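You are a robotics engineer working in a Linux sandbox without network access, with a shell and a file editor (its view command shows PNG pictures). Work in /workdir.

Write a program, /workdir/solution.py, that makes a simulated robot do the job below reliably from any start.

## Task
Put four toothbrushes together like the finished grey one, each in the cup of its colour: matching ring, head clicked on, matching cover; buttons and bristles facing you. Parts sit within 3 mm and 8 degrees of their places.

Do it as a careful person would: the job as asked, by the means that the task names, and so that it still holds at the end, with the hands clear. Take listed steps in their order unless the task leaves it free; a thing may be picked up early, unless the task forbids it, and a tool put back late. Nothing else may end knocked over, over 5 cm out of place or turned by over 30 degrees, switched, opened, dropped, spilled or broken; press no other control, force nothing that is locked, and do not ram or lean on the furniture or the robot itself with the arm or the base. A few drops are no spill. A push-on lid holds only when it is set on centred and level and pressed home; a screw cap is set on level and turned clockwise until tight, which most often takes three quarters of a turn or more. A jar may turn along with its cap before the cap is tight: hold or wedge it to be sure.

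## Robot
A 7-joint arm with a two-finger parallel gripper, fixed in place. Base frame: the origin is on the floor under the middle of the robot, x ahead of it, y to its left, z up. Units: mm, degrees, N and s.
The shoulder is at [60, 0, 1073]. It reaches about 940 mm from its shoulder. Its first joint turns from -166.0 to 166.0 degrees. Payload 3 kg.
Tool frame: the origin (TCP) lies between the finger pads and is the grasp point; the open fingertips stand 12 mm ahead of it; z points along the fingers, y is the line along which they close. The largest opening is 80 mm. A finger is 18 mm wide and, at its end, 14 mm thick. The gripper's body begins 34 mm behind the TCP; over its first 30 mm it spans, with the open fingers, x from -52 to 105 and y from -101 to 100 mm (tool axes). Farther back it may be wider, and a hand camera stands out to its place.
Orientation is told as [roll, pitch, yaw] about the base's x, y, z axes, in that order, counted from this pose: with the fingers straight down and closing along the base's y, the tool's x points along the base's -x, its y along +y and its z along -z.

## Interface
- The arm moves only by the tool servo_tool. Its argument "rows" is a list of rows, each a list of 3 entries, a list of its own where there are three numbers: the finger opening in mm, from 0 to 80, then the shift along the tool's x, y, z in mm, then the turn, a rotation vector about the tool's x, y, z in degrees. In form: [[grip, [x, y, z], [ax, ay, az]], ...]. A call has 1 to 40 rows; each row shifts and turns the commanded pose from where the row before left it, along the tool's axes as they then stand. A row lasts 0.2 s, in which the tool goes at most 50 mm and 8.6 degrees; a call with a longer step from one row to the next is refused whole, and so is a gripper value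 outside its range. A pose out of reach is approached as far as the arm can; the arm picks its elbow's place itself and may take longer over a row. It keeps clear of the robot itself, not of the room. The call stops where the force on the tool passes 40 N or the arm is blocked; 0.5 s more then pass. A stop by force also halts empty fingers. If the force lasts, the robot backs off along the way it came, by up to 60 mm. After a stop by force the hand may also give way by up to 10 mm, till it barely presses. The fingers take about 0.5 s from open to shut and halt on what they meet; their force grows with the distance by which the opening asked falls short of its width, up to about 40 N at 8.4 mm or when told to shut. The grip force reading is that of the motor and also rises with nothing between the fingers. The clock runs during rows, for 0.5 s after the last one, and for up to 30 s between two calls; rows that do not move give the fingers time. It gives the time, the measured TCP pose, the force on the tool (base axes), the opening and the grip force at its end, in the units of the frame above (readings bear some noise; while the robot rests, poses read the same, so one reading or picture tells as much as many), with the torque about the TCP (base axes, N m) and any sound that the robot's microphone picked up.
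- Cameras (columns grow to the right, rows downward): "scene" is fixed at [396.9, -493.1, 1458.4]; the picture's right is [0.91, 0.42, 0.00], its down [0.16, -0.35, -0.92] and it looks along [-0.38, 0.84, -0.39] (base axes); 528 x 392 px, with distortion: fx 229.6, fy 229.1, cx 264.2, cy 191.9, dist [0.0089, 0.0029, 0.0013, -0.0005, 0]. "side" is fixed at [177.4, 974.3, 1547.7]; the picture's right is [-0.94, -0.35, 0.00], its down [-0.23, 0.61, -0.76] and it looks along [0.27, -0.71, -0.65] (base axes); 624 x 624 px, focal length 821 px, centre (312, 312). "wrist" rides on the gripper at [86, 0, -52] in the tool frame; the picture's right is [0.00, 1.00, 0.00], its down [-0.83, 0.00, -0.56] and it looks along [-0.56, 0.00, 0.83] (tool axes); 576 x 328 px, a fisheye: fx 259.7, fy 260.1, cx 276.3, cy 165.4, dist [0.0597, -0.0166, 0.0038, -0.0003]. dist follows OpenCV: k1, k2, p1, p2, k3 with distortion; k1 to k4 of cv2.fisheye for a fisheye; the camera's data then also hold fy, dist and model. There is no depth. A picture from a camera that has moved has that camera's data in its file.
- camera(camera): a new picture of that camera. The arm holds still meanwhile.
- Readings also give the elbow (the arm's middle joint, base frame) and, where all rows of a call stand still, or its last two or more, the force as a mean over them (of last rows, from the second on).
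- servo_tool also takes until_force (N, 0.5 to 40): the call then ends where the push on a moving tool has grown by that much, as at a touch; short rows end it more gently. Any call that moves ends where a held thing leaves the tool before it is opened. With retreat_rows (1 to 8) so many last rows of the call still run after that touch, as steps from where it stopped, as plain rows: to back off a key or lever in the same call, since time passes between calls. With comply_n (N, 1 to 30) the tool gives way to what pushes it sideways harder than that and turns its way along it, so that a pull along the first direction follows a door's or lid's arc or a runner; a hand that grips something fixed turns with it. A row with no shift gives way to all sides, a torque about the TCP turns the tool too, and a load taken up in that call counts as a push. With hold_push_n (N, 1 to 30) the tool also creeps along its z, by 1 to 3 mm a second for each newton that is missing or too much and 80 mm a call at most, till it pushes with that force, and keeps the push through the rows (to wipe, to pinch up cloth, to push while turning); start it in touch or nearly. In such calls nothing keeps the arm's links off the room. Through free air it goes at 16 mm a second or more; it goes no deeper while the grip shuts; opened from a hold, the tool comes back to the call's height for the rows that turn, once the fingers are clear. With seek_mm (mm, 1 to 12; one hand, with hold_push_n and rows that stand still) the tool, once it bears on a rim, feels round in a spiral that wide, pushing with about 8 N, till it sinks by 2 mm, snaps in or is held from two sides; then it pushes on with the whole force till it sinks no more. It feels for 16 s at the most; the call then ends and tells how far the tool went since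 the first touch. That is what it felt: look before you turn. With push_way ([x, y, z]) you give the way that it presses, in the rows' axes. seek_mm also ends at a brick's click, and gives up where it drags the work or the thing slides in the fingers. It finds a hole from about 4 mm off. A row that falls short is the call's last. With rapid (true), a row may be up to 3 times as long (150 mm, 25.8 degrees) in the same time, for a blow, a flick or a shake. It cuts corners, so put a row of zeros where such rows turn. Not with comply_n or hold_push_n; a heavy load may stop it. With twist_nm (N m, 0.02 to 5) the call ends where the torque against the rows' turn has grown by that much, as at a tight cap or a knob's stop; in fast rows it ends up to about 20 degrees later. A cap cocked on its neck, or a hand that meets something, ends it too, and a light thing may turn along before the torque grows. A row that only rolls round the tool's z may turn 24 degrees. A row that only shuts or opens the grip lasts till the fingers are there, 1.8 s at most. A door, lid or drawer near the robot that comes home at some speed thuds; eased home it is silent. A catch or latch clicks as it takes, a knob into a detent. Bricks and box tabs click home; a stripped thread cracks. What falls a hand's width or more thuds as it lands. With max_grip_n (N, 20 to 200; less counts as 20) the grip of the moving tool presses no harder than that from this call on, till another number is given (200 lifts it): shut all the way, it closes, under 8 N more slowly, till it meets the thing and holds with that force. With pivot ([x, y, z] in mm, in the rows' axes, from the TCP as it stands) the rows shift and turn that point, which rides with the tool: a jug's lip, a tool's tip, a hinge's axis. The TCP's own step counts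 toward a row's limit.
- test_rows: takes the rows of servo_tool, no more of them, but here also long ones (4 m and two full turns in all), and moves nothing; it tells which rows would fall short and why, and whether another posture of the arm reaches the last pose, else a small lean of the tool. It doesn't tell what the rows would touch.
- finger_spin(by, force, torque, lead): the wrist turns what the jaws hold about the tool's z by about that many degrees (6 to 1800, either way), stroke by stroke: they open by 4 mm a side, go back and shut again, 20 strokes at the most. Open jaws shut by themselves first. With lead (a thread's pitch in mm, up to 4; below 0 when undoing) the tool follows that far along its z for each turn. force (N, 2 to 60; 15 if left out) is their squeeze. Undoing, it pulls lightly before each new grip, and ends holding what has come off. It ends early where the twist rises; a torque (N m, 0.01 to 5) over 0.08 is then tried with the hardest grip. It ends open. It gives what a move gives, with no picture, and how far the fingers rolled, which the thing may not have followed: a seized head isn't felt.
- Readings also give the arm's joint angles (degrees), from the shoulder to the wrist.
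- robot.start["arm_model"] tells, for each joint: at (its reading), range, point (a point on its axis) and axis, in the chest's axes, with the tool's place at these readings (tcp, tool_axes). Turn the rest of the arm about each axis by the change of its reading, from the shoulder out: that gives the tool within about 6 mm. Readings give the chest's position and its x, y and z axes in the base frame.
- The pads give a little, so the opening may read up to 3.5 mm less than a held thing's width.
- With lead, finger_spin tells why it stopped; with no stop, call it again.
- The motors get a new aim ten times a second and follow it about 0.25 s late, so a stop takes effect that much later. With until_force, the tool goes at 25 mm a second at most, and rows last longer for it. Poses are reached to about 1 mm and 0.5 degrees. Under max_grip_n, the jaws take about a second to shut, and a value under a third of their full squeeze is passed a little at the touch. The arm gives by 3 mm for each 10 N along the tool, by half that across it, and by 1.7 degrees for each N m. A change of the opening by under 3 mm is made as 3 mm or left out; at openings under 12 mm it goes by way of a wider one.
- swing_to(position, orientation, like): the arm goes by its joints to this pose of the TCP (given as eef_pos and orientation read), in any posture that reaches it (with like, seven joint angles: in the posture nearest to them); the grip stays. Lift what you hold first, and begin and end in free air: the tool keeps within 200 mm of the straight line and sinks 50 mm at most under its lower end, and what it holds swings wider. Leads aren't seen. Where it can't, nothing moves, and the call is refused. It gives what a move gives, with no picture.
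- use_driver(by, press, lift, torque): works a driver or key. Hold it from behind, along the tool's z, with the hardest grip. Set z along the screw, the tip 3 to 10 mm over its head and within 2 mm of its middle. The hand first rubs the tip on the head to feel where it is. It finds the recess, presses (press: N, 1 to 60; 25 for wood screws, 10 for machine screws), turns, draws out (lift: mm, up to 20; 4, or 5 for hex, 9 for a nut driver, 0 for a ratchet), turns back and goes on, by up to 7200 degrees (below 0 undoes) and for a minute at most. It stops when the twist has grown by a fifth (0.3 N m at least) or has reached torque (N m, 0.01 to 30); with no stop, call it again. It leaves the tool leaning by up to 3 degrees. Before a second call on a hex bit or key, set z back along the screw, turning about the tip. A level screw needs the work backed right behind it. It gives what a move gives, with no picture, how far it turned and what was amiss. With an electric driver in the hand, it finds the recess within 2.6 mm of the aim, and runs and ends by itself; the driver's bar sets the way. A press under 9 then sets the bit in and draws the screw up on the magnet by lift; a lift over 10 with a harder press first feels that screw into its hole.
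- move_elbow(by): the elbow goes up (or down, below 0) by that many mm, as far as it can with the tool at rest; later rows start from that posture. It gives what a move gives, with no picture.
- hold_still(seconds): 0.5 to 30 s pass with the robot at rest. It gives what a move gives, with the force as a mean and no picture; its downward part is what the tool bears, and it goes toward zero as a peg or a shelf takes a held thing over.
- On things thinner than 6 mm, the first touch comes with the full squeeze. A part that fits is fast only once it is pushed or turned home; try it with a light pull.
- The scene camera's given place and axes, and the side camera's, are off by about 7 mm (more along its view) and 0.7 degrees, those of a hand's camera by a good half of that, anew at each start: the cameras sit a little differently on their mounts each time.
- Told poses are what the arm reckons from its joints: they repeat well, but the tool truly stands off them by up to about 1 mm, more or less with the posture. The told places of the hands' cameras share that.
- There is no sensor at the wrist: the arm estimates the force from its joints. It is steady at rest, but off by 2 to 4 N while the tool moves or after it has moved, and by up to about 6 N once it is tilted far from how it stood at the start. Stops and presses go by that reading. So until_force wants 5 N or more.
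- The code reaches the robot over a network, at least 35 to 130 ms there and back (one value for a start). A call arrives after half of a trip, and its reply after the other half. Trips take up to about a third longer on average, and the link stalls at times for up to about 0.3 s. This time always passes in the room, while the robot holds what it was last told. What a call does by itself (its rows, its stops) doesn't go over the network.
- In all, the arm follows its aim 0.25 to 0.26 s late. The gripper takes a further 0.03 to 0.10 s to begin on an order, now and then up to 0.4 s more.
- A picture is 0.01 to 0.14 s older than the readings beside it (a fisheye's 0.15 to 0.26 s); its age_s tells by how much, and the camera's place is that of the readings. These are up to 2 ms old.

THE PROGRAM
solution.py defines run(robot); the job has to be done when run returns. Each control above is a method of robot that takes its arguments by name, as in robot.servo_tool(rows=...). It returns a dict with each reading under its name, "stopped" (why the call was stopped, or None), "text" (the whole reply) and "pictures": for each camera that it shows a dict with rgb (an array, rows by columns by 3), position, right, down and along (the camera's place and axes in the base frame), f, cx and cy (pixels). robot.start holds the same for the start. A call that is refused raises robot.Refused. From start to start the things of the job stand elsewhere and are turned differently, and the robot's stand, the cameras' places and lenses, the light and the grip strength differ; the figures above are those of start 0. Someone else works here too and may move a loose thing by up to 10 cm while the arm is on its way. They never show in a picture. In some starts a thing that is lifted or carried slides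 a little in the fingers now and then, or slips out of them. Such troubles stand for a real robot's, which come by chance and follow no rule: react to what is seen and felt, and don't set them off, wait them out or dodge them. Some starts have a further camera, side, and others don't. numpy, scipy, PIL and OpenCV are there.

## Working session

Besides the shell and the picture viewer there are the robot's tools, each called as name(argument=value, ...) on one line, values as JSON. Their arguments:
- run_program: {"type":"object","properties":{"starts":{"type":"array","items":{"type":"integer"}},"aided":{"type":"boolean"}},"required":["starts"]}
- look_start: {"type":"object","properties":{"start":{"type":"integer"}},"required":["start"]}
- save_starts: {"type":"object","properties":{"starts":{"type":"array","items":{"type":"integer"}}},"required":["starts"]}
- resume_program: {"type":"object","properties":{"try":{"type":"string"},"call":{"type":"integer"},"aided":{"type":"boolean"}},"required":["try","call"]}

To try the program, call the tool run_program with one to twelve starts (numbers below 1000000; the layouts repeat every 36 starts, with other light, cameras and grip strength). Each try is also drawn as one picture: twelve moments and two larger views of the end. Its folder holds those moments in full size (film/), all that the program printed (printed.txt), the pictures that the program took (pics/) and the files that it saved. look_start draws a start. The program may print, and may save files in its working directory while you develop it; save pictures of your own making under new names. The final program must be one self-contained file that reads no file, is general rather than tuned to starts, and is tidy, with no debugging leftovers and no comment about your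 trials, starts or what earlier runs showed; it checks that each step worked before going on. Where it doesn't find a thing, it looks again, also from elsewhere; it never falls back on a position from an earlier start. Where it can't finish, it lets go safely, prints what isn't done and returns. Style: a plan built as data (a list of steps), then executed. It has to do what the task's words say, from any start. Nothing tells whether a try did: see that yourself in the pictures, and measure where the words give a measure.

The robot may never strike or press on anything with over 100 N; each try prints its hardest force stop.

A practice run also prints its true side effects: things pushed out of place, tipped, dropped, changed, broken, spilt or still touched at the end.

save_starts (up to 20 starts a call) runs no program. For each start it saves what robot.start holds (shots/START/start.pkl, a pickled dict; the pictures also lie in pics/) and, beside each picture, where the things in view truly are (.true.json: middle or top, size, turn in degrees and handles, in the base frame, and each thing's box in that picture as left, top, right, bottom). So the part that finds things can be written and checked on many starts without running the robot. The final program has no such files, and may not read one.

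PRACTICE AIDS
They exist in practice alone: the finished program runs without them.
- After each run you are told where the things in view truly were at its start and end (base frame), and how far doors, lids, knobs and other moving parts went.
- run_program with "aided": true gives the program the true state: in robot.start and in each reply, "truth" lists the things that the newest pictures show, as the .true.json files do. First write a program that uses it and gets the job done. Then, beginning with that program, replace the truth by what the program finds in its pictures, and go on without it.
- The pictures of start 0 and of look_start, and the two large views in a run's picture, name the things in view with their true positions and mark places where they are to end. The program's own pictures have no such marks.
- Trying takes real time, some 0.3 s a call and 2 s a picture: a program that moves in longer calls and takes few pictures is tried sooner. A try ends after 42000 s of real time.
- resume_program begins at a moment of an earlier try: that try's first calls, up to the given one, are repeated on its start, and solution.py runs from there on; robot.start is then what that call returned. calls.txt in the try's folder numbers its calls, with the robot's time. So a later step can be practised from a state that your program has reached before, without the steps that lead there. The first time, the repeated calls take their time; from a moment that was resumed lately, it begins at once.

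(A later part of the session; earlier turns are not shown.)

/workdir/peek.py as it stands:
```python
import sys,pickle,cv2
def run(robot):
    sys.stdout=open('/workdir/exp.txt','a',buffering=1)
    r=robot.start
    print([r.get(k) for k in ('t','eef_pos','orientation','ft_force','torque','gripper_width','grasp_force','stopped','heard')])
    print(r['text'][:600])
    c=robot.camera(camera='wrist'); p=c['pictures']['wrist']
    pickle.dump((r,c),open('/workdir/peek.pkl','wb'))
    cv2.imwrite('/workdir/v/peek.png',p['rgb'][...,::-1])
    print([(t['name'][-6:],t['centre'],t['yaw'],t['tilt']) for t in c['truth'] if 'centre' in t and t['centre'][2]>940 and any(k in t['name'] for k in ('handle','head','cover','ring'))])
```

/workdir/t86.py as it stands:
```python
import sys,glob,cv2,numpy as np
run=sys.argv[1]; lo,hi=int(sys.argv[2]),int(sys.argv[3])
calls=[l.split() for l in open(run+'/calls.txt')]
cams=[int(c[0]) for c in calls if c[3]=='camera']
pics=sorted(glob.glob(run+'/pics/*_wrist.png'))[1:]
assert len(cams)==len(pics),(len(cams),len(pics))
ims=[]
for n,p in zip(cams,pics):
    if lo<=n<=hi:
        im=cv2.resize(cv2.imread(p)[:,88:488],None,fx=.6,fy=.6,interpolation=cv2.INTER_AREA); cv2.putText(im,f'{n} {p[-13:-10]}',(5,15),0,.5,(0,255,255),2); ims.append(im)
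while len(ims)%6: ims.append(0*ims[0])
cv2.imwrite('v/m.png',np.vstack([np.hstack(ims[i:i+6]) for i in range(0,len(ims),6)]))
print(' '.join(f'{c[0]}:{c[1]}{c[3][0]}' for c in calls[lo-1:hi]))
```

run_program(starts=[3051,3052,3053,3054,3055,3056,3057,3058,3059,3060,3061,3062])

```text
start 3051: the program ran to its end; ended at 672 s after 353 calls; force stops 0; side effects: none; picture: runs/053_start3051/film.png
truly, at the start (base frame, mm): toothbrush handle middle [545.0, 508.0, 950.0], turned -46.0 degrees; marker ring middle [438.0, 622.0, 864.0], turned -106.0 degrees; bristle cover middle [426.0, 337.0, 874.0], turned -164.0 degrees; toothbrush handle middle [506.0, 548.0, 950.0], turned -46.0 degrees; marker ring middle [394.0, 569.0, 864.0], turned 130.0 degrees; bristle cover middle [487.0, 424.0, 882.0], turned 28.0 degrees; toothbrush handle middle [467.0, 588.0, 950.0], turned -46.0 degrees; marker ring middle [318.0, 440.0, 864.0], turned -121.0 degrees; bristle cover middle [407.0, 437.0, 882.0], turned 20.0 degrees; toothbrush handle middle [584.0, 468.0, 950.0], turned -46.0 degrees; marker ring middle [515.0, 287.0, 864.0], turned -153.0 degrees; bristle cover middle [640.0, 445.0, 874.0], turned 131.0 degrees; brush head middle [428.0, 551.0, 910.0], turned -46.0 degrees; brush head middle [467.0, 510.0, 910.0], turned -46.0 degrees; brush head middle [506.0, 470.0, 910.0], turned -46.0 degrees; brush head middle [545.0, 430.0, 910.0], turned -46.0 degrees
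truly, at the end (base frame, mm): toothbrush handle middle [597.0, 350.0, 958.0], turned -45.0 degrees; marker ring middle [597.0, 349.0, 1015.0], turned -164.0 degrees; bristle cover middle [594.0, 347.0, 1092.0], turned -42.0 degrees; toothbrush handle middle [633.0, 315.0, 958.0], turned -45.0 degrees; marker ring middle [633.0, 315.0, 1015.0], turned 70.0 degrees; bristle cover middle [630.0, 312.0, 1092.0], turned 136.0 degrees; toothbrush handle middle [668.0, 280.0, 958.0], turned -44.0 degrees; marker ring middle [668.0, 279.0, 1015.0], turned -166.0 degrees; bristle cover middle [665.0, 278.0, 1092.0], turned 135.0 degrees; toothbrush handle middle [703.0, 244.0, 958.0], turned -45.0 degrees; marker ring middle [703.0, 245.0, 1015.0], turned 132.0 degrees; bristle cover middle [700.0, 242.0, 1092.0], turned 135.0 degrees; brush head middle [595.0, 348.0, 1062.0], turned -45.0 degrees; brush head middle [631.0, 313.0, 1062.0], turned -45.0 degrees; brush head middle [666.0, 278.0, 1062.0], turned -45.0 degrees; brush head middle [701.0, 242.0, 1062.0], turned -45.0 degrees

start 3052: the program ran to its end; ended at 829 s after 437 calls; force stops 0; side effects: none; picture: runs/053_start3052/film.png
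truly, at the start (base frame, mm): toothbrush handle middle [538.0, 435.0, 950.0], turned -45.0 degrees; marker ring middle [550.0, 197.0, 864.0], turned -18.0 degrees; bristle cover middle [405.0, 282.0, 874.0], turned -88.0 degrees; toothbrush handle middle [498.0, 475.0, 950.0], turned -45.0 degrees; marker ring middle [373.0, 337.0, 864.0], turned 117.0 degrees; bristle cover middle [371.0, 487.0, 877.0], turned -96.0 degrees; toothbrush handle middle [459.0, 514.0, 950.0], turned -45.0 degrees; marker ring middle [338.0, 444.0, 864.0], turned -11.0 degrees; bristle cover middle [644.0, 356.0, 874.0], turned -167.0 degrees; toothbrush handle middle [578.0, 396.0, 950.0], turned -45.0 degrees; marker ring middle [323.0, 394.0, 869.0], turned -5.0 degrees; bristle cover middle [576.0, 152.0, 874.0], turned 153.0 degrees; brush head middle [420.0, 476.0, 910.0], turned -45.0 degrees; brush head middle [460.0, 436.0, 910.0], turned -45.0 degrees; brush head middle [499.0, 397.0, 910.0], turned -45.0 degrees; brush head middle [539.0, 357.0, 910.0], turned -45.0 degrees
truly, at the end (base frame, mm): toothbrush handle middle [597.0, 279.0, 958.0], turned -45.0 degrees; marker ring middle [597.0, 279.0, 1015.0], turned 42.0 degrees; bristle cover middle [594.0, 276.0, 1092.0], turned -44.0 degrees; toothbrush handle middle [632.0, 244.0, 958.0], turned -45.0 degrees; marker ring middle [633.0, 245.0, 1015.0], turned 132.0 degrees; bristle cover middle [630.0, 241.0, 1092.0], turned -45.0 degrees; toothbrush handle middle [668.0, 209.0, 958.0], turned -45.0 degrees; marker ring middle [669.0, 209.0, 1015.0], turned -146.0 degrees; bristle cover middle [665.0, 206.0, 1092.0], turned 135.0 degrees; toothbrush handle middle [704.0, 173.0, 958.0], turned -45.0 degrees;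 marker ring middle [704.0, 173.0, 1015.0], turned 141.0 degrees; bristle cover middle [700.0, 170.0, 1092.0], turned 135.0 degrees; brush head middle [595.0, 277.0, 1062.0], turned -45.0 degrees; brush head middle [630.0, 242.0, 1062.0], turned -45.0 degrees; brush head middle [667.0, 207.0, 1062.0], turned -45.0 degrees; brush head middle [702.0, 171.0, 1062.0], turned -45.0 degrees
Setback in set aside pink cover - something is in the way of the fingers

start 3053: the program ran to its end; ended at 867 s after 452 calls; force stops 0; side effects: none; picture: runs/053_start3053/film.png
truly, at the start (base frame, mm): toothbrush handle middle [432.0, 541.0, 950.0], turned -45.0 degrees; marker ring middle [313.0, 415.0, 872.0], turned -46.0 degrees; bristle cover middle [230.0, 459.0, 874.0], turned 136.0 degrees; toothbrush handle middle [392.0, 581.0, 950.0], turned -45.0 degrees; marker ring middle [457.0, 269.0, 864.0], turned 34.0 degrees; bristle cover middle [208.0, 532.0, 874.0], turned 10.0 degrees; toothbrush handle middle [353.0, 620.0, 950.0], turned -45.0 degrees; marker ring middle [424.0, 315.0, 864.0], turned -26.0 degrees; bristle cover middle [604.0, 397.0, 874.0], turned 91.0 degrees; toothbrush handle middle [472.0, 501.0, 950.0], turned -45.0 degrees; marker ring middle [284.0, 514.0, 872.0], turned -127.0 degrees; bristle cover middle [524.0, 479.0, 874.0], turned 84.0 degrees; brush head middle [314.0, 582.0, 910.0], turned -45.0 degrees; brush head middle [354.0, 542.0, 910.0], turned -45.0 degrees; brush head middle [394.0, 502.0, 910.0], turned -45.0 degrees; brush head middle [433.0, 463.0, 910.0], turned -45.0 degrees
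truly, at the end (base frame, mm): toothbrush handle middle [491.0, 385.0, 958.0], turned -44.0 degrees; marker ring middle [491.0, 385.0, 1015.0], turned -91.0 degrees; bristle cover middle [488.0, 383.0, 1092.0], turned 135.0 degrees; toothbrush handle middle [527.0, 349.0, 958.0], turned -45.0 degrees; marker ring middle [526.0, 350.0, 1015.0], turned 67.0 degrees; bristle cover middle [524.0, 347.0, 1092.0], turned -45.0 degrees; toothbrush handle middle [562.0, 314.0, 958.0], turned -43.0 degrees; marker ring middle [562.0, 314.0, 1015.0], turned 6.0 degrees; bristle cover middle [559.0, 310.0, 1092.0], turned 135.0 degrees; toothbrush handle middle [597.0, 280.0, 958.0], turned -45.0 degrees; marker ring middle [598.0, 280.0, 1015.0], turned 173.0 degrees; bristle cover middle [594.0, 277.0, 1092.0], turned 133.0 degrees; brush head middle [489.0, 384.0, 1062.0], turned -45.0 degrees; brush head middle [525.0, 348.0, 1062.0], turned -45.0 degrees; brush head middle [560.0, 312.0, 1062.0], turned -45.0 degrees; brush head middle [595.0, 278.0, 1062.0], turned -45.0 degrees
Setback in set aside blue cover - something is in the way of the fingers
Setback in fit on pink handle - it slid in the fingers

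start 3054: the program ran to its end; ended at 661 s after 336 calls; force stops 0; side effects: none; picture: runs/053_start3054/film.png
truly, at the start (base frame, mm): toothbrush handle middle [503.0, 470.0, 950.0], turned -45.0 degrees; marker ring middle [356.0, 331.0, 864.0], turned 32.0 degrees; bristle cover middle [438.0, 378.0, 882.0], turned -166.0 degrees; toothbrush handle middle [463.0, 510.0, 950.0], turned -45.0 degrees; marker ring middle [454.0, 318.0, 872.0], turned -174.0 degrees; bristle cover middle [378.0, 375.0, 882.0], turned 175.0 degrees; toothbrush handle middle [424.0, 549.0, 950.0], turned -45.0 degrees; marker ring middle [316.0, 499.0, 864.0], turned 25.0 degrees; bristle cover middle [284.0, 421.0, 874.0], turned -136.0 degrees; toothbrush handle middle [542.0, 431.0, 950.0], turned -45.0 degrees; marker ring middle [650.0, 345.0, 864.0], turned -5.0 degrees; bristle cover middle [377.0, 558.0, 874.0], turned 41.0 degrees; brush head middle [385.0, 511.0, 910.0], turned -45.0 degrees; brush head middle [425.0, 471.0, 910.0], turned -45.0 degrees; brush head middle [464.0, 432.0, 910.0], turned -45.0 degrees; brush head middle [504.0, 392.0, 910.0], turned -45.0 degrees
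truly, at the end (base frame, mm): toothbrush handle middle [562.0, 315.0, 958.0], turned -45.0 degrees; marker ring middle [563.0, 315.0, 1015.0], turned 68.0 degrees; bristle cover middle [559.0, 311.0, 1092.0], turned -47.0 degrees; toothbrush handle middle [597.0, 280.0, 958.0], turned -45.0 degrees; marker ring middle [597.0, 279.0, 1015.0], turned -129.0 degrees; bristle cover middle [594.0, 277.0, 1092.0], turned -44.0 degrees; toothbrush handle middle [633.0, 244.0, 958.0], turned -45.0 degrees; marker ring middle [632.0, 244.0, 1015.0], turned -18.0 degrees; bristle cover middle [630.0, 240.0, 1092.0], turned -46.0 degrees; toothbrush handle middle [668.0, 208.0, 958.0], turned -45.0 degrees; marker ring middle [668.0, 208.0, 1015.0], turned 24.0 degrees; bristle cover middle [665.0, 205.0, 1092.0], turned -46.0 degrees; brush head middle [561.0, 313.0, 1062.0], turned -45.0 degrees; brush head middle [595.0, 278.0, 1062.0], turned -45.0 degrees; brush head middle [631.0, 242.0, 1062.0], turned -45.0 degrees; brush head middle [666.0, 207.0, 1062.0], turned -45.0 degrees

start 3055: the program ran to its end; ended at 695 s after 368 calls; force stops 0; side effects: none; picture: runs/053_start3055/film.png
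truly, at the start (base frame, mm): toothbrush handle middle [467.0, 576.0, 950.0], turned -45.0 degrees; marker ring middle [520.0, 309.0, 864.0], turned -46.0 degrees; bristle cover middle [374.0, 472.0, 882.0], turned -5.0 degrees; toothbrush handle middle [428.0, 616.0, 950.0], turned -45.0 degrees; marker ring middle [307.0, 628.0, 864.0], turned -105.0 degrees; bristle cover middle [426.0, 485.0, 882.0], turned -168.0 degrees; toothbrush handle middle [388.0, 655.0, 950.0], turned -45.0 degrees; marker ring middle [475.0, 332.0, 864.0], turned 171.0 degrees; bristle cover middle [388.0, 377.0, 874.0], turned -82.0 degrees; toothbrush handle middle [507.0, 537.0, 950.0], turned -45.0 degrees; marker ring middle [363.0, 554.0, 872.0], turned 97.0 degrees; bristle cover middle [266.0, 508.0, 874.0], turned -153.0 degrees; brush head middle [350.0, 617.0, 910.0], turned -45.0 degrees; brush head middle [389.0, 577.0, 910.0], turned -45.0 degrees; brush head middle [429.0, 538.0, 910.0], turned -45.0 degrees; brush head middle [468.0, 498.0, 910.0], turned -45.0 degrees
truly, at the end (base frame, mm): toothbrush handle middle [527.0, 420.0, 958.0], turned -45.0 degrees; marker ring middle [527.0, 421.0, 1015.0], turned -19.0 degrees; bristle cover middle [525.0, 417.0, 1092.0], turned 136.0 degrees; toothbrush handle middle [562.0, 385.0, 958.0], turned -45.0 degrees; marker ring middle [562.0, 385.0, 1015.0], turned -175.0 degrees; bristle cover middle [560.0, 382.0, 1092.0], turned -45.0 degrees; toothbrush handle middle [598.0, 350.0, 958.0], turned -45.0 degrees; marker ring middle [598.0, 349.0, 1015.0], turned -103.0 degrees; bristle cover middle [595.0, 347.0, 1092.0], turned -44.0 degrees; toothbrush handle middle [633.0, 315.0, 958.0], turned -45.0 degrees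; marker ring middle [634.0, 315.0, 1015.0], turned -53.0 degrees; bristle cover middle [630.0, 312.0, 1092.0], turned 135.0 degrees; brush head middle [525.0, 418.0, 1062.0], turned -45.0 degrees; brush head middle [561.0, 383.0, 1062.0], turned -45.0 degrees; brush head middle [596.0, 348.0, 1062.0], turned -45.0 degrees; brush head middle [631.0, 313.0, 1062.0], turned -45.0 degrees
Setback in fit on pink handle - the arm fell short (out of reach)

start 3056: the program ran to its end; ended at 675 s after 354 calls; force stops 0; side effects: none; picture: runs/053_start3056/film.png
truly, at the start (base frame, mm): toothbrush handle middle [538.0, 576.0, 950.0], turned -45.0 degrees; marker ring middle [451.0, 535.0, 872.0], turned -36.0 degrees; bristle cover middle [313.0, 519.0, 874.0], turned 11.0 degrees; toothbrush handle middle [499.0, 616.0, 950.0], turned -45.0 degrees; marker ring middle [470.0, 373.0, 864.0], turned 54.0 degrees; bristle cover middle [346.0, 570.0, 882.0], turned -112.0 degrees; toothbrush handle middle [459.0, 655.0, 950.0], turned -45.0 degrees; marker ring middle [391.0, 436.0, 864.0], turned 29.0 degrees; bristle cover middle [650.0, 502.0, 874.0], turned -36.0 degrees; toothbrush handle middle [578.0, 537.0, 950.0], turned -45.0 degrees; marker ring middle [493.0, 483.0, 872.0], turned 114.0 degrees; bristle cover middle [528.0, 366.0, 874.0], turned 100.0 degrees; brush head middle [420.0, 617.0, 910.0], turned -45.0 degrees; brush head middle [460.0, 577.0, 910.0], turned -45.0 degrees; brush head middle [500.0, 538.0, 910.0], turned -45.0 degrees; brush head middle [539.0, 498.0, 910.0], turned -45.0 degrees
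truly, at the end (base frame, mm): toothbrush handle middle [597.0, 421.0, 958.0], turned -44.0 degrees; marker ring middle [597.0, 420.0, 1015.0], turned -170.0 degrees; bristle cover middle [594.0, 417.0, 1092.0], turned -48.0 degrees; toothbrush handle middle [633.0, 385.0, 958.0], turned -45.0 degrees; marker ring middle [633.0, 384.0, 1015.0], turned 84.0 degrees; bristle cover middle [630.0, 382.0, 1092.0], turned -48.0 degrees; toothbrush handle middle [669.0, 350.0, 958.0], turned -45.0 degrees; marker ring middle [668.0, 350.0, 1015.0], turned 74.0 degrees; bristle cover middle [666.0, 346.0, 1092.0], turned -45.0 degrees; toothbrush handle middle [704.0, 314.0, 958.0], turned -44.0 degrees; marker ring middle [703.0, 314.0, 1015.0], turned 55.0 degrees; bristle cover middle [701.0, 311.0, 1092.0], turned 135.0 degrees; brush head middle [595.0, 419.0, 1062.0], turned -45.0 degrees; brush head middle [631.0, 383.0, 1062.0], turned -45.0 degrees; brush head middle [667.0, 348.0, 1062.0], turned -45.0 degrees; brush head middle [702.0, 312.0, 1062.0], turned -45.0 degrees

start 3057: the program ran to its end; ended at 666 s after 354 calls; force stops 0; side effects: none; picture: runs/053_start3057/film.png
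truly, at the start (base frame, mm): toothbrush handle middle [538.0, 576.0, 950.0], turned -45.0 degrees; marker ring middle [688.0, 482.0, 864.0], turned 141.0 degrees; bristle cover middle [491.0, 342.0, 874.0], turned 55.0 degrees; toothbrush handle middle [499.0, 616.0, 950.0], turned -45.0 degrees; marker ring middle [491.0, 479.0, 872.0], turned -5.0 degrees; bristle cover middle [424.0, 482.0, 882.0], turned 42.0 degrees; toothbrush handle middle [459.0, 655.0, 950.0], turned -45.0 degrees; marker ring middle [586.0, 320.0, 864.0], turned -78.0 degrees; bristle cover middle [380.0, 542.0, 882.0], turned -43.0 degrees; toothbrush handle middle [578.0, 537.0, 950.0], turned -45.0 degrees; marker ring middle [311.0, 519.0, 864.0], turned -158.0 degrees; bristle cover middle [349.0, 480.0, 874.0], turned -160.0 degrees; brush head middle [420.0, 617.0, 910.0], turned -45.0 degrees; brush head middle [460.0, 577.0, 910.0], turned -45.0 degrees; brush head middle [500.0, 538.0, 910.0], turned -45.0 degrees; brush head middle [539.0, 498.0, 910.0], turned -45.0 degrees
truly, at the end (base frame, mm): toothbrush handle middle [598.0, 421.0, 958.0], turned -45.0 degrees; marker ring middle [598.0, 420.0, 1015.0], turned 114.0 degrees; bristle cover middle [595.0, 418.0, 1092.0], turned 135.0 degrees; toothbrush handle middle [632.0, 385.0, 958.0], turned -46.0 degrees; marker ring middle [633.0, 384.0, 1015.0], turned 55.0 degrees; bristle cover middle [629.0, 382.0, 1092.0], turned 136.0 degrees; toothbrush handle middle [668.0, 349.0, 958.0], turned -45.0 degrees; marker ring middle [668.0, 349.0, 1015.0], turned -48.0 degrees; bristle cover middle [665.0, 346.0, 1092.0], turned -45.0 degrees; toothbrush handle middle [703.0, 315.0, 958.0], turned -45.0 degrees; marker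 ring middle [703.0, 315.0, 1015.0], turned 178.0 degrees; bristle cover middle [700.0, 312.0, 1092.0], turned 134.0 degrees; brush head middle [596.0, 419.0, 1062.0], turned -45.0 degrees; brush head middle [631.0, 383.0, 1062.0], turned -45.0 degrees; brush head middle [666.0, 348.0, 1062.0], turned -45.0 degrees; brush head middle [701.0, 313.0, 1062.0], turned -45.0 degrees

start 3058: the program ran to its end; ended at 921 s after 484 calls; force stops 0; side effects: none; picture: runs/053_start3058/film.png
truly, at the start (base frame, mm): toothbrush handle middle [573.0, 541.0, 950.0], turned -45.0 degrees; marker ring middle [587.0, 276.0, 864.0], turned 70.0 degrees; bristle cover middle [395.0, 431.0, 874.0], turned 26.0 degrees; toothbrush handle middle [534.0, 581.0, 950.0], turned -45.0 degrees; marker ring middle [699.0, 471.0, 864.0], turned -118.0 degrees; bristle cover middle [414.0, 486.0, 882.0], turned 102.0 degrees; toothbrush handle middle [494.0, 620.0, 950.0], turned -45.0 degrees; marker ring middle [414.0, 552.0, 872.0], turned 10.0 degrees; bristle cover middle [552.0, 308.0, 874.0], turned -90.0 degrees; toothbrush handle middle [613.0, 501.0, 950.0], turned -45.0 degrees; marker ring middle [356.0, 533.0, 869.0], turned -128.0 degrees; bristle cover middle [467.0, 357.0, 874.0], turned -30.0 degrees; brush head middle [456.0, 582.0, 910.0], turned -45.0 degrees; brush head middle [495.0, 542.0, 910.0], turned -45.0 degrees; brush head middle [535.0, 502.0, 910.0], turned -45.0 degrees; brush head middle [575.0, 463.0, 910.0], turned -45.0 degrees
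truly, at the end (base frame, mm): toothbrush handle middle [633.0, 385.0, 958.0], turned -45.0 degrees; marker ring middle [633.0, 385.0, 1015.0], turned 159.0 degrees; bristle cover middle [630.0, 382.0, 1092.0], turned 135.0 degrees; toothbrush handle middle [668.0, 350.0, 958.0], turned -43.0 degrees; marker ring middle [668.0, 349.0, 1015.0], turned 114.0 degrees; bristle cover middle [664.0, 347.0, 1092.0], turned -45.0 degrees; toothbrush handle middle [703.0, 314.0, 958.0], turned -45.0 degrees; marker ring middle [704.0, 314.0, 1015.0], turned 26.0 degrees; bristle cover middle [700.0, 311.0, 1092.0], turned -45.0 degrees; toothbrush handle middle [739.0, 280.0, 958.0], turned -45.0 degrees; marker ring middle [739.0, 280.0, 1015.0], turned -169.0 degrees; bristle cover middle [736.0, 276.0, 1092.0], turned -44.0 degrees; brush head middle [632.0, 383.0, 1062.0], turned -45.0 degrees; brush head middle [666.0, 348.0, 1062.0], turned -45.0 degrees; brush head middle [701.0, 312.0, 1062.0], turned -45.0 degrees; brush head middle [737.0, 278.0, 1062.0], turned -45.0 degrees
Setback in set aside pink ring - the fingers closed to 0 mm
Setback in fit on pink cover - the arm fell short (stopped in row 8: the held thing left the tool; the commanded pose is now the measured one)

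start 3059: the program ran to its end; ended at 715 s after 380 calls; force stops 0; side effects: none; picture: runs/053_start3059/film.png
truly, at the start (base frame, mm): toothbrush handle middle [538.0, 577.0, 950.0], turned -45.0 degrees; marker ring middle [440.0, 432.0, 872.0], turned 28.0 degrees; bristle cover middle [683.0, 459.0, 874.0], turned 117.0 degrees; toothbrush handle middle [498.0, 616.0, 950.0], turned -45.0 degrees; marker ring middle [539.0, 366.0, 864.0], turned 141.0 degrees; bristle cover middle [413.0, 500.0, 882.0], turned -39.0 degrees; toothbrush handle middle [459.0, 656.0, 950.0], turned -45.0 degrees; marker ring middle [327.0, 548.0, 872.0], turned -112.0 degrees; bristle cover middle [581.0, 333.0, 874.0], turned -92.0 degrees; toothbrush handle middle [577.0, 537.0, 950.0], turned -45.0 degrees; marker ring middle [564.0, 270.0, 864.0], turned 40.0 degrees; bristle cover middle [384.0, 465.0, 874.0], turned -75.0 degrees; brush head middle [420.0, 617.0, 910.0], turned -45.0 degrees; brush head middle [460.0, 578.0, 910.0], turned -45.0 degrees; brush head middle [499.0, 538.0, 910.0], turned -45.0 degrees; brush head middle [539.0, 498.0, 910.0], turned -45.0 degrees
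truly, at the end (base frame, mm): toothbrush handle middle [597.0, 421.0, 958.0], turned -45.0 degrees; marker ring middle [597.0, 421.0, 1015.0], turned 59.0 degrees; bristle cover middle [593.0, 418.0, 1092.0], turned -43.0 degrees; toothbrush handle middle [632.0, 386.0, 958.0], turned -45.0 degrees; marker ring middle [633.0, 385.0, 1015.0], turned 171.0 degrees; bristle cover middle [629.0, 383.0, 1092.0], turned -45.0 degrees; toothbrush handle middle [667.0, 350.0, 958.0], turned -45.0 degrees; marker ring middle [667.0, 350.0, 1015.0], turned -22.0 degrees; bristle cover middle [664.0, 347.0, 1092.0], turned -45.0 degrees; toothbrush handle middle [703.0, 314.0, 958.0], turned -44.0 degrees; marker ring middle [703.0, 314.0, 1015.0], turned 69.0 degrees; bristle cover middle [699.0, 312.0, 1092.0], turned -44.0 degrees; brush head middle [595.0, 419.0, 1062.0], turned -45.0 degrees; brush head middle [631.0, 384.0, 1062.0], turned -45.0 degrees; brush head middle [666.0, 348.0, 1062.0], turned -45.0 degrees; brush head middle [701.0, 313.0, 1062.0], turned -45.0 degrees

start 3060: the program ran to its end; ended at 771 s after 405 calls; force stops 1, the hardest at 40 N; side effects: none; picture: runs/053_start3060/film.png
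truly, at the start (base frame, mm): toothbrush handle middle [467.0, 576.0, 950.0], turned -45.0 degrees; marker ring middle [259.0, 501.0, 864.0], turned 136.0 degrees; bristle cover middle [447.0, 329.0, 874.0], turned -87.0 degrees; toothbrush handle middle [428.0, 616.0, 950.0], turned -45.0 degrees; marker ring middle [338.0, 438.0, 864.0], turned -66.0 degrees; bristle cover middle [572.0, 529.0, 874.0], turned 83.0 degrees; toothbrush handle middle [388.0, 655.0, 950.0], turned -45.0 degrees; marker ring middle [288.0, 530.0, 872.0], turned -20.0 degrees; bristle cover middle [291.0, 465.0, 874.0], turned 68.0 degrees; toothbrush handle middle [507.0, 537.0, 950.0], turned -45.0 degrees; marker ring middle [496.0, 605.0, 864.0], turned -107.0 degrees; bristle cover middle [600.0, 478.0, 874.0], turned 116.0 degrees; brush head middle [350.0, 617.0, 910.0], turned -45.0 degrees; brush head middle [389.0, 577.0, 910.0], turned -45.0 degrees; brush head middle [429.0, 538.0, 910.0], turned -45.0 degrees; brush head middle [468.0, 498.0, 910.0], turned -45.0 degrees
truly, at the end (base frame, mm): toothbrush handle middle [527.0, 421.0, 958.0], turned -45.0 degrees; marker ring middle [528.0, 421.0, 1015.0], turned -179.0 degrees; bristle cover middle [524.0, 418.0, 1092.0], turned -47.0 degrees; toothbrush handle middle [562.0, 385.0, 958.0], turned -45.0 degrees; marker ring middle [563.0, 385.0, 1015.0], turned -18.0 degrees; bristle cover middle [559.0, 381.0, 1092.0], turned 135.0 degrees; toothbrush handle middle [597.0, 350.0, 958.0], turned -45.0 degrees; marker ring middle [597.0, 350.0, 1015.0], turned -20.0 degrees; bristle cover middle [595.0, 347.0, 1092.0], turned 135.0 degrees; toothbrush handle middle [632.0, 314.0, 958.0], turned -44.0 degrees;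 marker ring middle [632.0, 315.0, 1015.0], turned 103.0 degrees; bristle cover middle [630.0, 311.0, 1092.0], turned 136.0 degrees; brush head middle [560.0, 383.0, 1062.0], turned -45.0 degrees; brush head middle [596.0, 349.0, 1062.0], turned -45.0 degrees; brush head middle [631.0, 312.0, 1062.0], turned -45.0 degrees; brush head middle [526.0, 419.0, 1062.0], turned -45.0 degrees
Setback in fit on yellow cover - it is not where it was

start 3061: the program ran to its end; ended at 1183 s after 632 calls; force stops 1, the hardest at 168 N; side effects: none; picture: runs/053_start3061/film.png
truly, at the start (base frame, mm): toothbrush handle middle [467.0, 506.0, 950.0], turned -45.0 degrees; marker ring middle [299.0, 413.0, 864.0], turned 89.0 degrees; bristle cover middle [304.0, 475.0, 882.0], turned 122.0 degrees; toothbrush handle middle [428.0, 545.0, 950.0], turned -45.0 degrees; marker ring middle [517.0, 511.0, 864.0], turned -134.0 degrees; bristle cover middle [267.0, 494.0, 882.0], turned 33.0 degrees; toothbrush handle middle [388.0, 585.0, 950.0], turned -45.0 degrees; marker ring middle [621.0, 366.0, 864.0], turned 142.0 degrees; bristle cover middle [511.0, 409.0, 873.0], turned -104.0 degrees; toothbrush handle middle [507.0, 466.0, 950.0], turned -45.0 degrees; marker ring middle [397.0, 429.0, 872.0], turned -40.0 degrees; bristle cover middle [414.0, 301.0, 874.0], turned 92.0 degrees; brush head middle [350.0, 546.0, 910.0], turned -45.0 degrees; brush head middle [389.0, 507.0, 910.0], turned -45.0 degrees; brush head middle [429.0, 467.0, 910.0], turned -45.0 degrees; brush head middle [468.0, 427.0, 910.0], turned -45.0 degrees
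truly, at the end (base frame, mm): toothbrush handle middle [527.0, 350.0, 958.0], turned -45.0 degrees; marker ring middle [527.0, 350.0, 1015.0], turned 150.0 degrees; bristle cover middle [524.0, 348.0, 1092.0], turned 136.0 degrees; toothbrush handle middle [562.0, 315.0, 958.0], turned -43.0 degrees; marker ring middle [562.0, 315.0, 1015.0], turned 105.0 degrees; bristle cover middle [559.0, 313.0, 1092.0], turned -44.0 degrees; toothbrush handle middle [598.0, 280.0, 958.0], turned -50.0 degrees; marker ring middle [598.0, 279.0, 1015.0], turned -97.0 degrees; bristle cover middle [595.0, 277.0, 1092.0], turned 135.0 degrees; toothbrush handle middle [632.0, 243.0, 958.0], turned -45.0 degrees; marker ring middle [632.0, 244.0, 1015.0], turned -68.0 degrees; bristle cover middle [629.0, 240.0, 1092.0], turned 135.0 degrees; brush head middle [525.0, 349.0, 1062.0], turned -45.0 degrees; brush head middle [561.0, 313.0, 1062.0], turned -45.0 degrees; brush head middle [596.0, 278.0, 1062.0], turned -45.0 degrees; brush head middle [631.0, 242.0, 1062.0], turned -45.0 degrees
Setback in fit on yellow handle - the arm fell short (stopped in row 9: the held thing left the tool; the commanded pose is now the measured one)
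Setback in fit on teal cover - there is no room to grasp it
Setback in fit on teal cover - there is no room to grasp it

start 3062: the program ran to its end; ended at 863 s after 446 calls; force stops 0; side effects: none; picture: runs/053_start3062/film.png
truly, at the start (base frame, mm): toothbrush handle middle [503.0, 470.0, 950.0], turned -45.0 degrees; marker ring middle [410.0, 402.0, 872.0], turned 4.0 degrees; bristle cover middle [395.0, 308.0, 870.0], turned -69.0 degrees; toothbrush handle middle [463.0, 510.0, 950.0], turned -45.0 degrees; marker ring middle [468.0, 324.0, 872.0], turned -180.0 degrees; bristle cover middle [344.0, 347.0, 874.0], turned -131.0 degrees; toothbrush handle middle [424.0, 549.0, 950.0], turned -45.0 degrees; marker ring middle [486.0, 243.0, 864.0], turned 57.0 degrees; bristle cover middle [509.0, 211.0, 874.0], turned -62.0 degrees; toothbrush handle middle [542.0, 431.0, 950.0], turned -45.0 degrees; marker ring middle [330.0, 472.0, 872.0], turned -126.0 degrees; bristle cover middle [628.0, 401.0, 874.0], turned 73.0 degrees; brush head middle [385.0, 511.0, 910.0], turned -45.0 degrees; brush head middle [425.0, 471.0, 910.0], turned -45.0 degrees; brush head middle [464.0, 432.0, 910.0], turned -45.0 degrees; brush head middle [504.0, 392.0, 910.0], turned -45.0 degrees
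truly, at the end (base frame, mm): toothbrush handle middle [561.0, 315.0, 958.0], turned -45.0 degrees; marker ring middle [561.0, 315.0, 1015.0], turned 64.0 degrees; bristle cover middle [559.0, 312.0, 1092.0], turned 136.0 degrees; toothbrush handle middle [597.0, 279.0, 958.0], turned -45.0 degrees; marker ring middle [597.0, 279.0, 1015.0], turned 117.0 degrees; bristle cover middle [593.0, 277.0, 1092.0], turned -45.0 degrees; toothbrush handle middle [632.0, 244.0, 958.0], turned -46.0 degrees; marker ring middle [632.0, 244.0, 1015.0], turned 72.0 degrees; bristle cover middle [630.0, 241.0, 1092.0], turned -45.0 degrees; toothbrush handle middle [668.0, 209.0, 958.0], turned -45.0 degrees; marker ring middle [668.0, 209.0, 1015.0], turned -158.0 degrees; bristle cover middle [665.0, 206.0, 1092.0], turned -45.0 degrees; brush head middle [560.0, 313.0, 1062.0], turned -45.0 degrees; brush head middle [595.0, 278.0, 1062.0], turned -45.0 degrees; brush head middle [631.0, 243.0, 1062.0], turned -45.0 degrees; brush head middle [667.0, 207.0, 1062.0], turned -45.0 degrees
Setback in fit on yellow handle - it slid in the fingers
Setback in set aside teal cover - the arm fell short (stopped in row 10: the held thing left the tool; the commanded pose is now the measured one)
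```

```bash
cd /workdir; python t86.py runs/053_start3061 120 300 | tr ' ' '\n' | tr '\n' ' '
```

```text
120:245.6s 121:245.6c 122:247.6s 123:247.7c 124:250.1s 125:250.2c 126:252.4s 127:252.5c 128:258.0s 129:258.1c 130:260.1s 131:260.2c 132:263.4s 133:263.5c 134:265.6s 135:265.7c 136:274.9t 137:281.4s 138:281.4c 139:287.6s 140:287.6c 141:290.1s 142:292.4s 143:294.4s 144:297.4s 145:297.5c 146:301.6s 147:301.7c 148:303.7s 149:307.1s 150:308.7s 151:310.9s 152:310.9c 153:311.8t 154:318.8s 155:318.9c 156:321.8s 157:321.9c 158:327.0s 159:327.0c 160:329.9s 161:330.0c 162:332.5s 163:334.9s 164:336.5s 165:338.9s 166:339.0c 167:343.1s 168:343.1c 169:345.7s 170:348.1s 171:349.5s 172:351.0s 173:353.2s 174:354.6s 175:357.0s 176:359.3s 177:359.4c 178:361.4s 179:361.5c 180:363.5s 181:363.6c 182:365.6s 183:365.6c 184:367.8s 185:368.0c 186:370.0s 187:370.1c 188:373.1s 189:373.1c 190:375.1s 191:375.2c 192:377.8s 193:377.9c 194:380.1s 195:380.1c 196:385.7s 197:385.8c 198:387.9s 199:387.9c 200:391.1s 201:391.2c 202:393.6s 203:393.7c 204:398.8t 205:407.5s 206:407.6c 207:410.5s 208:410.6c 209:415.5s 210:415.6c 211:419.0s 212:419.1c 213:421.6s 214:424.0s 215:425.6s 216:428.0s 217:428.1c 218:432.8s 219:432.8c 220:435.4s 221:437.8s 222:439.2s 223:440.8s 224:442.9s 225:444.3s 226:447.4s 227:449.8s 228:449.8c 229:451.8s 230:451.9c 231:453.9s 232:454.0c 233:456.0s 234:456.1c 235:458.2s 236:458.3c 237:460.3s 238:460.4c 239:463.4s 240:463.5c 241:465.5s 242:465.6c 243:467.9s 244:468.0c 245:470.2s 246:470.3c 247:475.9s 248:476.0c 249:477.9s 250:478.0c 251:481.2s 252:481.3c 253:483.5s 254:483.6c 255:495.8t 256:501.2s 257:501.2c 258:505.1s 259:505.2c 260:507.6s 261:510.2s 262:512.0s 263:515.0s 264:515.1c 265:520.6s 266:520.7c 267:524.5s 268:526.1s 269:528.2s 270:530.4s 271:532.0s 272:532.9t 273:537.4s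 274:537.5c 275:542.8s 276:542.9c 277:545.3s 278:547.7s 279:549.3s 280:551.7s 281:551.8c 282:556.7s 283:556.8c 284:558.9s 285:562.0s 286:563.4s 287:565.6s 288:565.6c 289:566.4t 290:569.9s 291:570.0c 292:575.5s 293:575.6c 294:578.0s 295:580.4s 296:582.0s 297:584.4s 298:584.5c 299:588.1s 300:588.2c 
```

View /workdir/v/m.png

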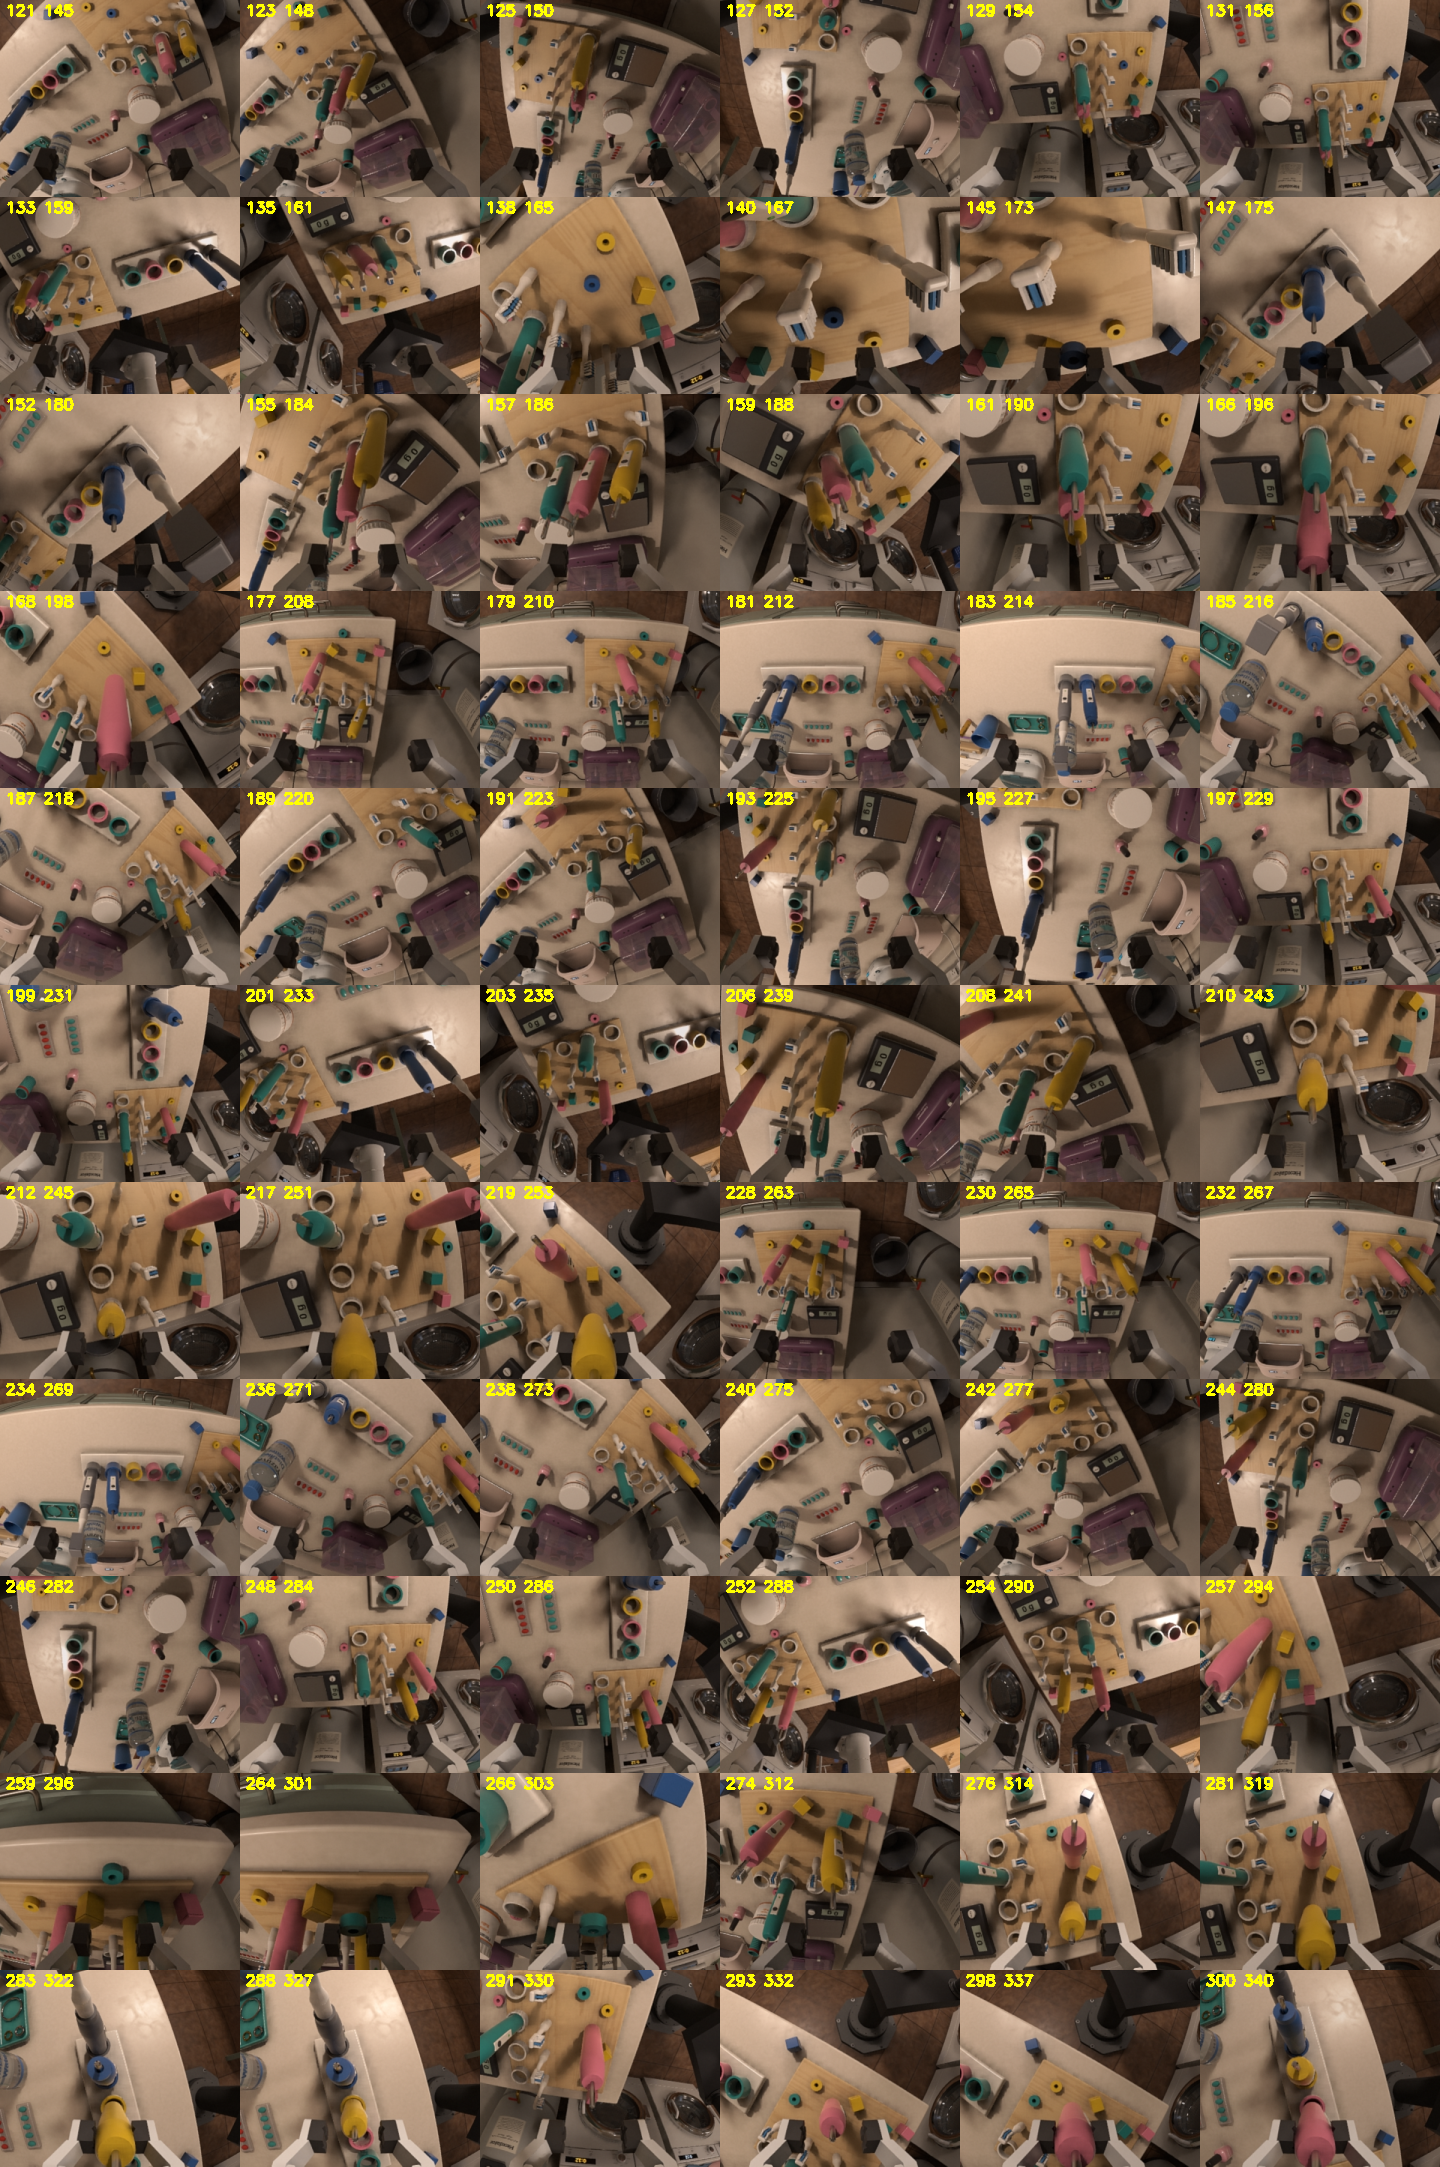

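```bash
cd /workdir; python - <<'E'
calls=[l.split() for l in open('runs/053_start3061/calls.txt')]
t0=0; s=''
for c in calls:
    n,t=int(c[0]),float(c[1])
    if 38<n<115 or n>288:
        s+= f'\n{n}: ' if c[3]=='test_rows' else 'c ' if c[3]=='camera' else f'{t-t0:.1f}{"" if c[3]=="servo_tool" else c[3]} '
    t0=t
print(s)
E
```

```text
c 
40: 9.6 0.8 c 5.3 c 4.6 c 4.1 c 3.0 2.3 2.2 2.4 c 5.8 c 4.1 1.6 2.2 2.2 1.6 
62: 5.7 c 3.7 c 2.4 2.4 2.0 2.4 c 4.9 c 4.0 1.6 2.1 2.2 1.6 
79: 3.5 c 4.2 c 2.6 2.4 1.6 2.4 c 3.7 c 2.0 3.3 1.6 2.2 c 
96: 7.0 c 4.9 c 2.5 2.4 1.5 2.2 1.4 1.6 2.9 3.1 c 2.0 c 2.0 c 2.0 
289: 3.5 c 5.5 c 2.4 2.4 1.6 2.4 c 3.6 c 2.0 3.0 2.0 2.2 c 
306: 3.5 c 3.5 c 2.4 2.4 1.9 3.1 c 4.2 c 1.8 3.2 2.1 2.1 c 3.5 c 
325: 4.7 c 3.5 c 2.5 2.3 1.6 2.4 c 4.2 c 2.2 2.6 1.7 2.3 1.6 2.1 c 
344: 6.0 c 5.3 c 2.4 2.4 1.6 2.4 c 2.9 c 2.0 3.0 1.8 2.2 c 
361: 4.2 c 4.3 c 2.4 2.3 2.0 2.4 c 1.4move_elbow 8.3 c 3.9 1.5 2.2 2.2 1.6 
379: 5.1 c 4.1 c 2.4 2.4 1.7 3.1 c 4.8 c 1.8 3.2 2.0 2.2 c 3.9 c 
398: 4.7 2.4 2.3 1.6 1.8 1.6 2.1 3.8 c 
408: 4.7 c 3.5 c 2.4 2.4 1.6 2.4 c 3.8 c 2.5 2.7 1.5 1.9 1.5 2.2 c 
427: 4.0 c 3.5 c 2.5 2.4 1.7 3.0 c 4.9 c 2.0 2.6 1.6 2.2 c 
444: 6.3 c 5.3 c 2.5 2.4 1.7 2.4 c 4.1 c 1.8 3.3 1.4 2.1 c 4.2 c 
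463: 4.6 c 3.5 c 2.5 2.4 1.5 2.4 c 3.6 c 2.4 2.6 1.6 2.0 1.6 2.2 c 
482: 3.7 c 3.5 c 2.5 2.4 1.8 3.0 c 4.5 c 2.0 2.6 1.6 2.2 c 3.7 c 
501: 4.5 c 3.5 c 2.4 2.4 1.6 2.4 c 3.8 c 2.2 2.7 1.4 2.2 1.4 2.1 c 
520: 4.5 c 3.5 c 2.5 2.3 1.1 1.6 3.4 c 5.0 c 2.2 2.6 1.5 2.2 c 
538: 4.4 c 3.5 c 3.5 3.2 c 2.0 c 2.0 c 2.0 c 2.2 c 2.0 c 3.0 c 2.0 c 2.4 c 2.2 c 5.6 c 1.9 c 3.2 c 2.2 c 
572: 7.0 c 3.4 c 3.5 3.2 c 2.0 c 2.0 c 1.9 c 2.2 c 2.0 c 2.9 c 2.0 c 2.6 c 2.1 c 5.6 c 2.0 c 3.2 c 2.2 c 
606: 1.3move_elbow 4.5 c 3.6 c 2.4 2.4 1.8 2.4 c 4.1 c 2.0 2.6 1.4 2.2 c 4.1 c 2.1 c 2.0 c 2.1 c 1.8 
```

```bash
cd /workdir; sed -i "s/t\['centre'\]\[2\]>940 and any(k in t\['name'\] for k in ('handle','head','cover','ring'))/'cover' in t['name']/" peek.py; cp peek.py solution.py; : > exp.txt
```

```text
(no output)
```

resume_program(try="053_start3061", call=527, aided=true)

```text
start 3061: the program ran to its end; ended at 1018 s after 1 calls; force stops 1, the hardest at 168 N; side effects: none; picture: runs/054_start3061/film.png
truly, at the start (base frame, mm): toothbrush handle middle [467.0, 506.0, 950.0], turned -45.0 degrees; marker ring middle [299.0, 413.0, 864.0], turned 89.0 degrees; bristle cover middle [304.0, 475.0, 882.0], turned 122.0 degrees; toothbrush handle middle [428.0, 545.0, 950.0], turned -45.0 degrees; marker ring middle [517.0, 511.0, 864.0], turned -134.0 degrees; bristle cover middle [267.0, 494.0, 882.0], turned 33.0 degrees; toothbrush handle middle [388.0, 585.0, 950.0], turned -45.0 degrees; marker ring middle [621.0, 366.0, 864.0], turned 142.0 degrees; bristle cover middle [511.0, 409.0, 873.0], turned -104.0 degrees; toothbrush handle middle [507.0, 466.0, 950.0], turned -45.0 degrees; marker ring middle [397.0, 429.0, 872.0], turned -40.0 degrees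; bristle cover middle [414.0, 301.0, 874.0], turned 92.0 degrees; brush head middle [350.0, 546.0, 910.0], turned -45.0 degrees; brush head middle [389.0, 507.0, 910.0], turned -45.0 degrees; brush head middle [429.0, 467.0, 910.0], turned -45.0 degrees; brush head middle [468.0, 427.0, 910.0], turned -45.0 degrees
truly, at the end (base frame, mm): toothbrush handle middle [527.0, 350.0, 958.0], turned -45.0 degrees; marker ring middle [527.0, 350.0, 1015.0], turned 150.0 degrees; bristle cover middle [304.0, 475.0, 882.0], turned 122.0 degrees; toothbrush handle middle [562.0, 315.0, 958.0], turned -43.0 degrees; marker ring middle [562.0, 315.0, 1015.0], turned 105.0 degrees; bristle cover middle [266.0, 495.0, 885.0], turned 33.0 degrees; toothbrush handle middle [598.0, 280.0, 958.0], turned -50.0 degrees; marker ring middle [598.0, 279.0, 1015.0], turned -97.0 degrees; bristle cover middle [595.0, 277.0, 1092.0], turned 135.0 degrees; toothbrush handle middle [632.0, 243.0, 958.0], turned -45.0 degrees; marker ring middle [632.0, 244.0, 1015.0], turned -68.0 degrees; bristle cover middle [629.0, 240.0, 1092.0], turned 135.0 degrees; brush head middle [525.0, 349.0, 1062.0], turned -45.0 degrees; brush head middle [561.0, 313.0, 1062.0], turned -45.0 degrees; brush head middle [596.0, 278.0, 1062.0], turned -45.0 degrees; brush head middle [631.0, 242.0, 1062.0], turned -45.0 degrees
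```

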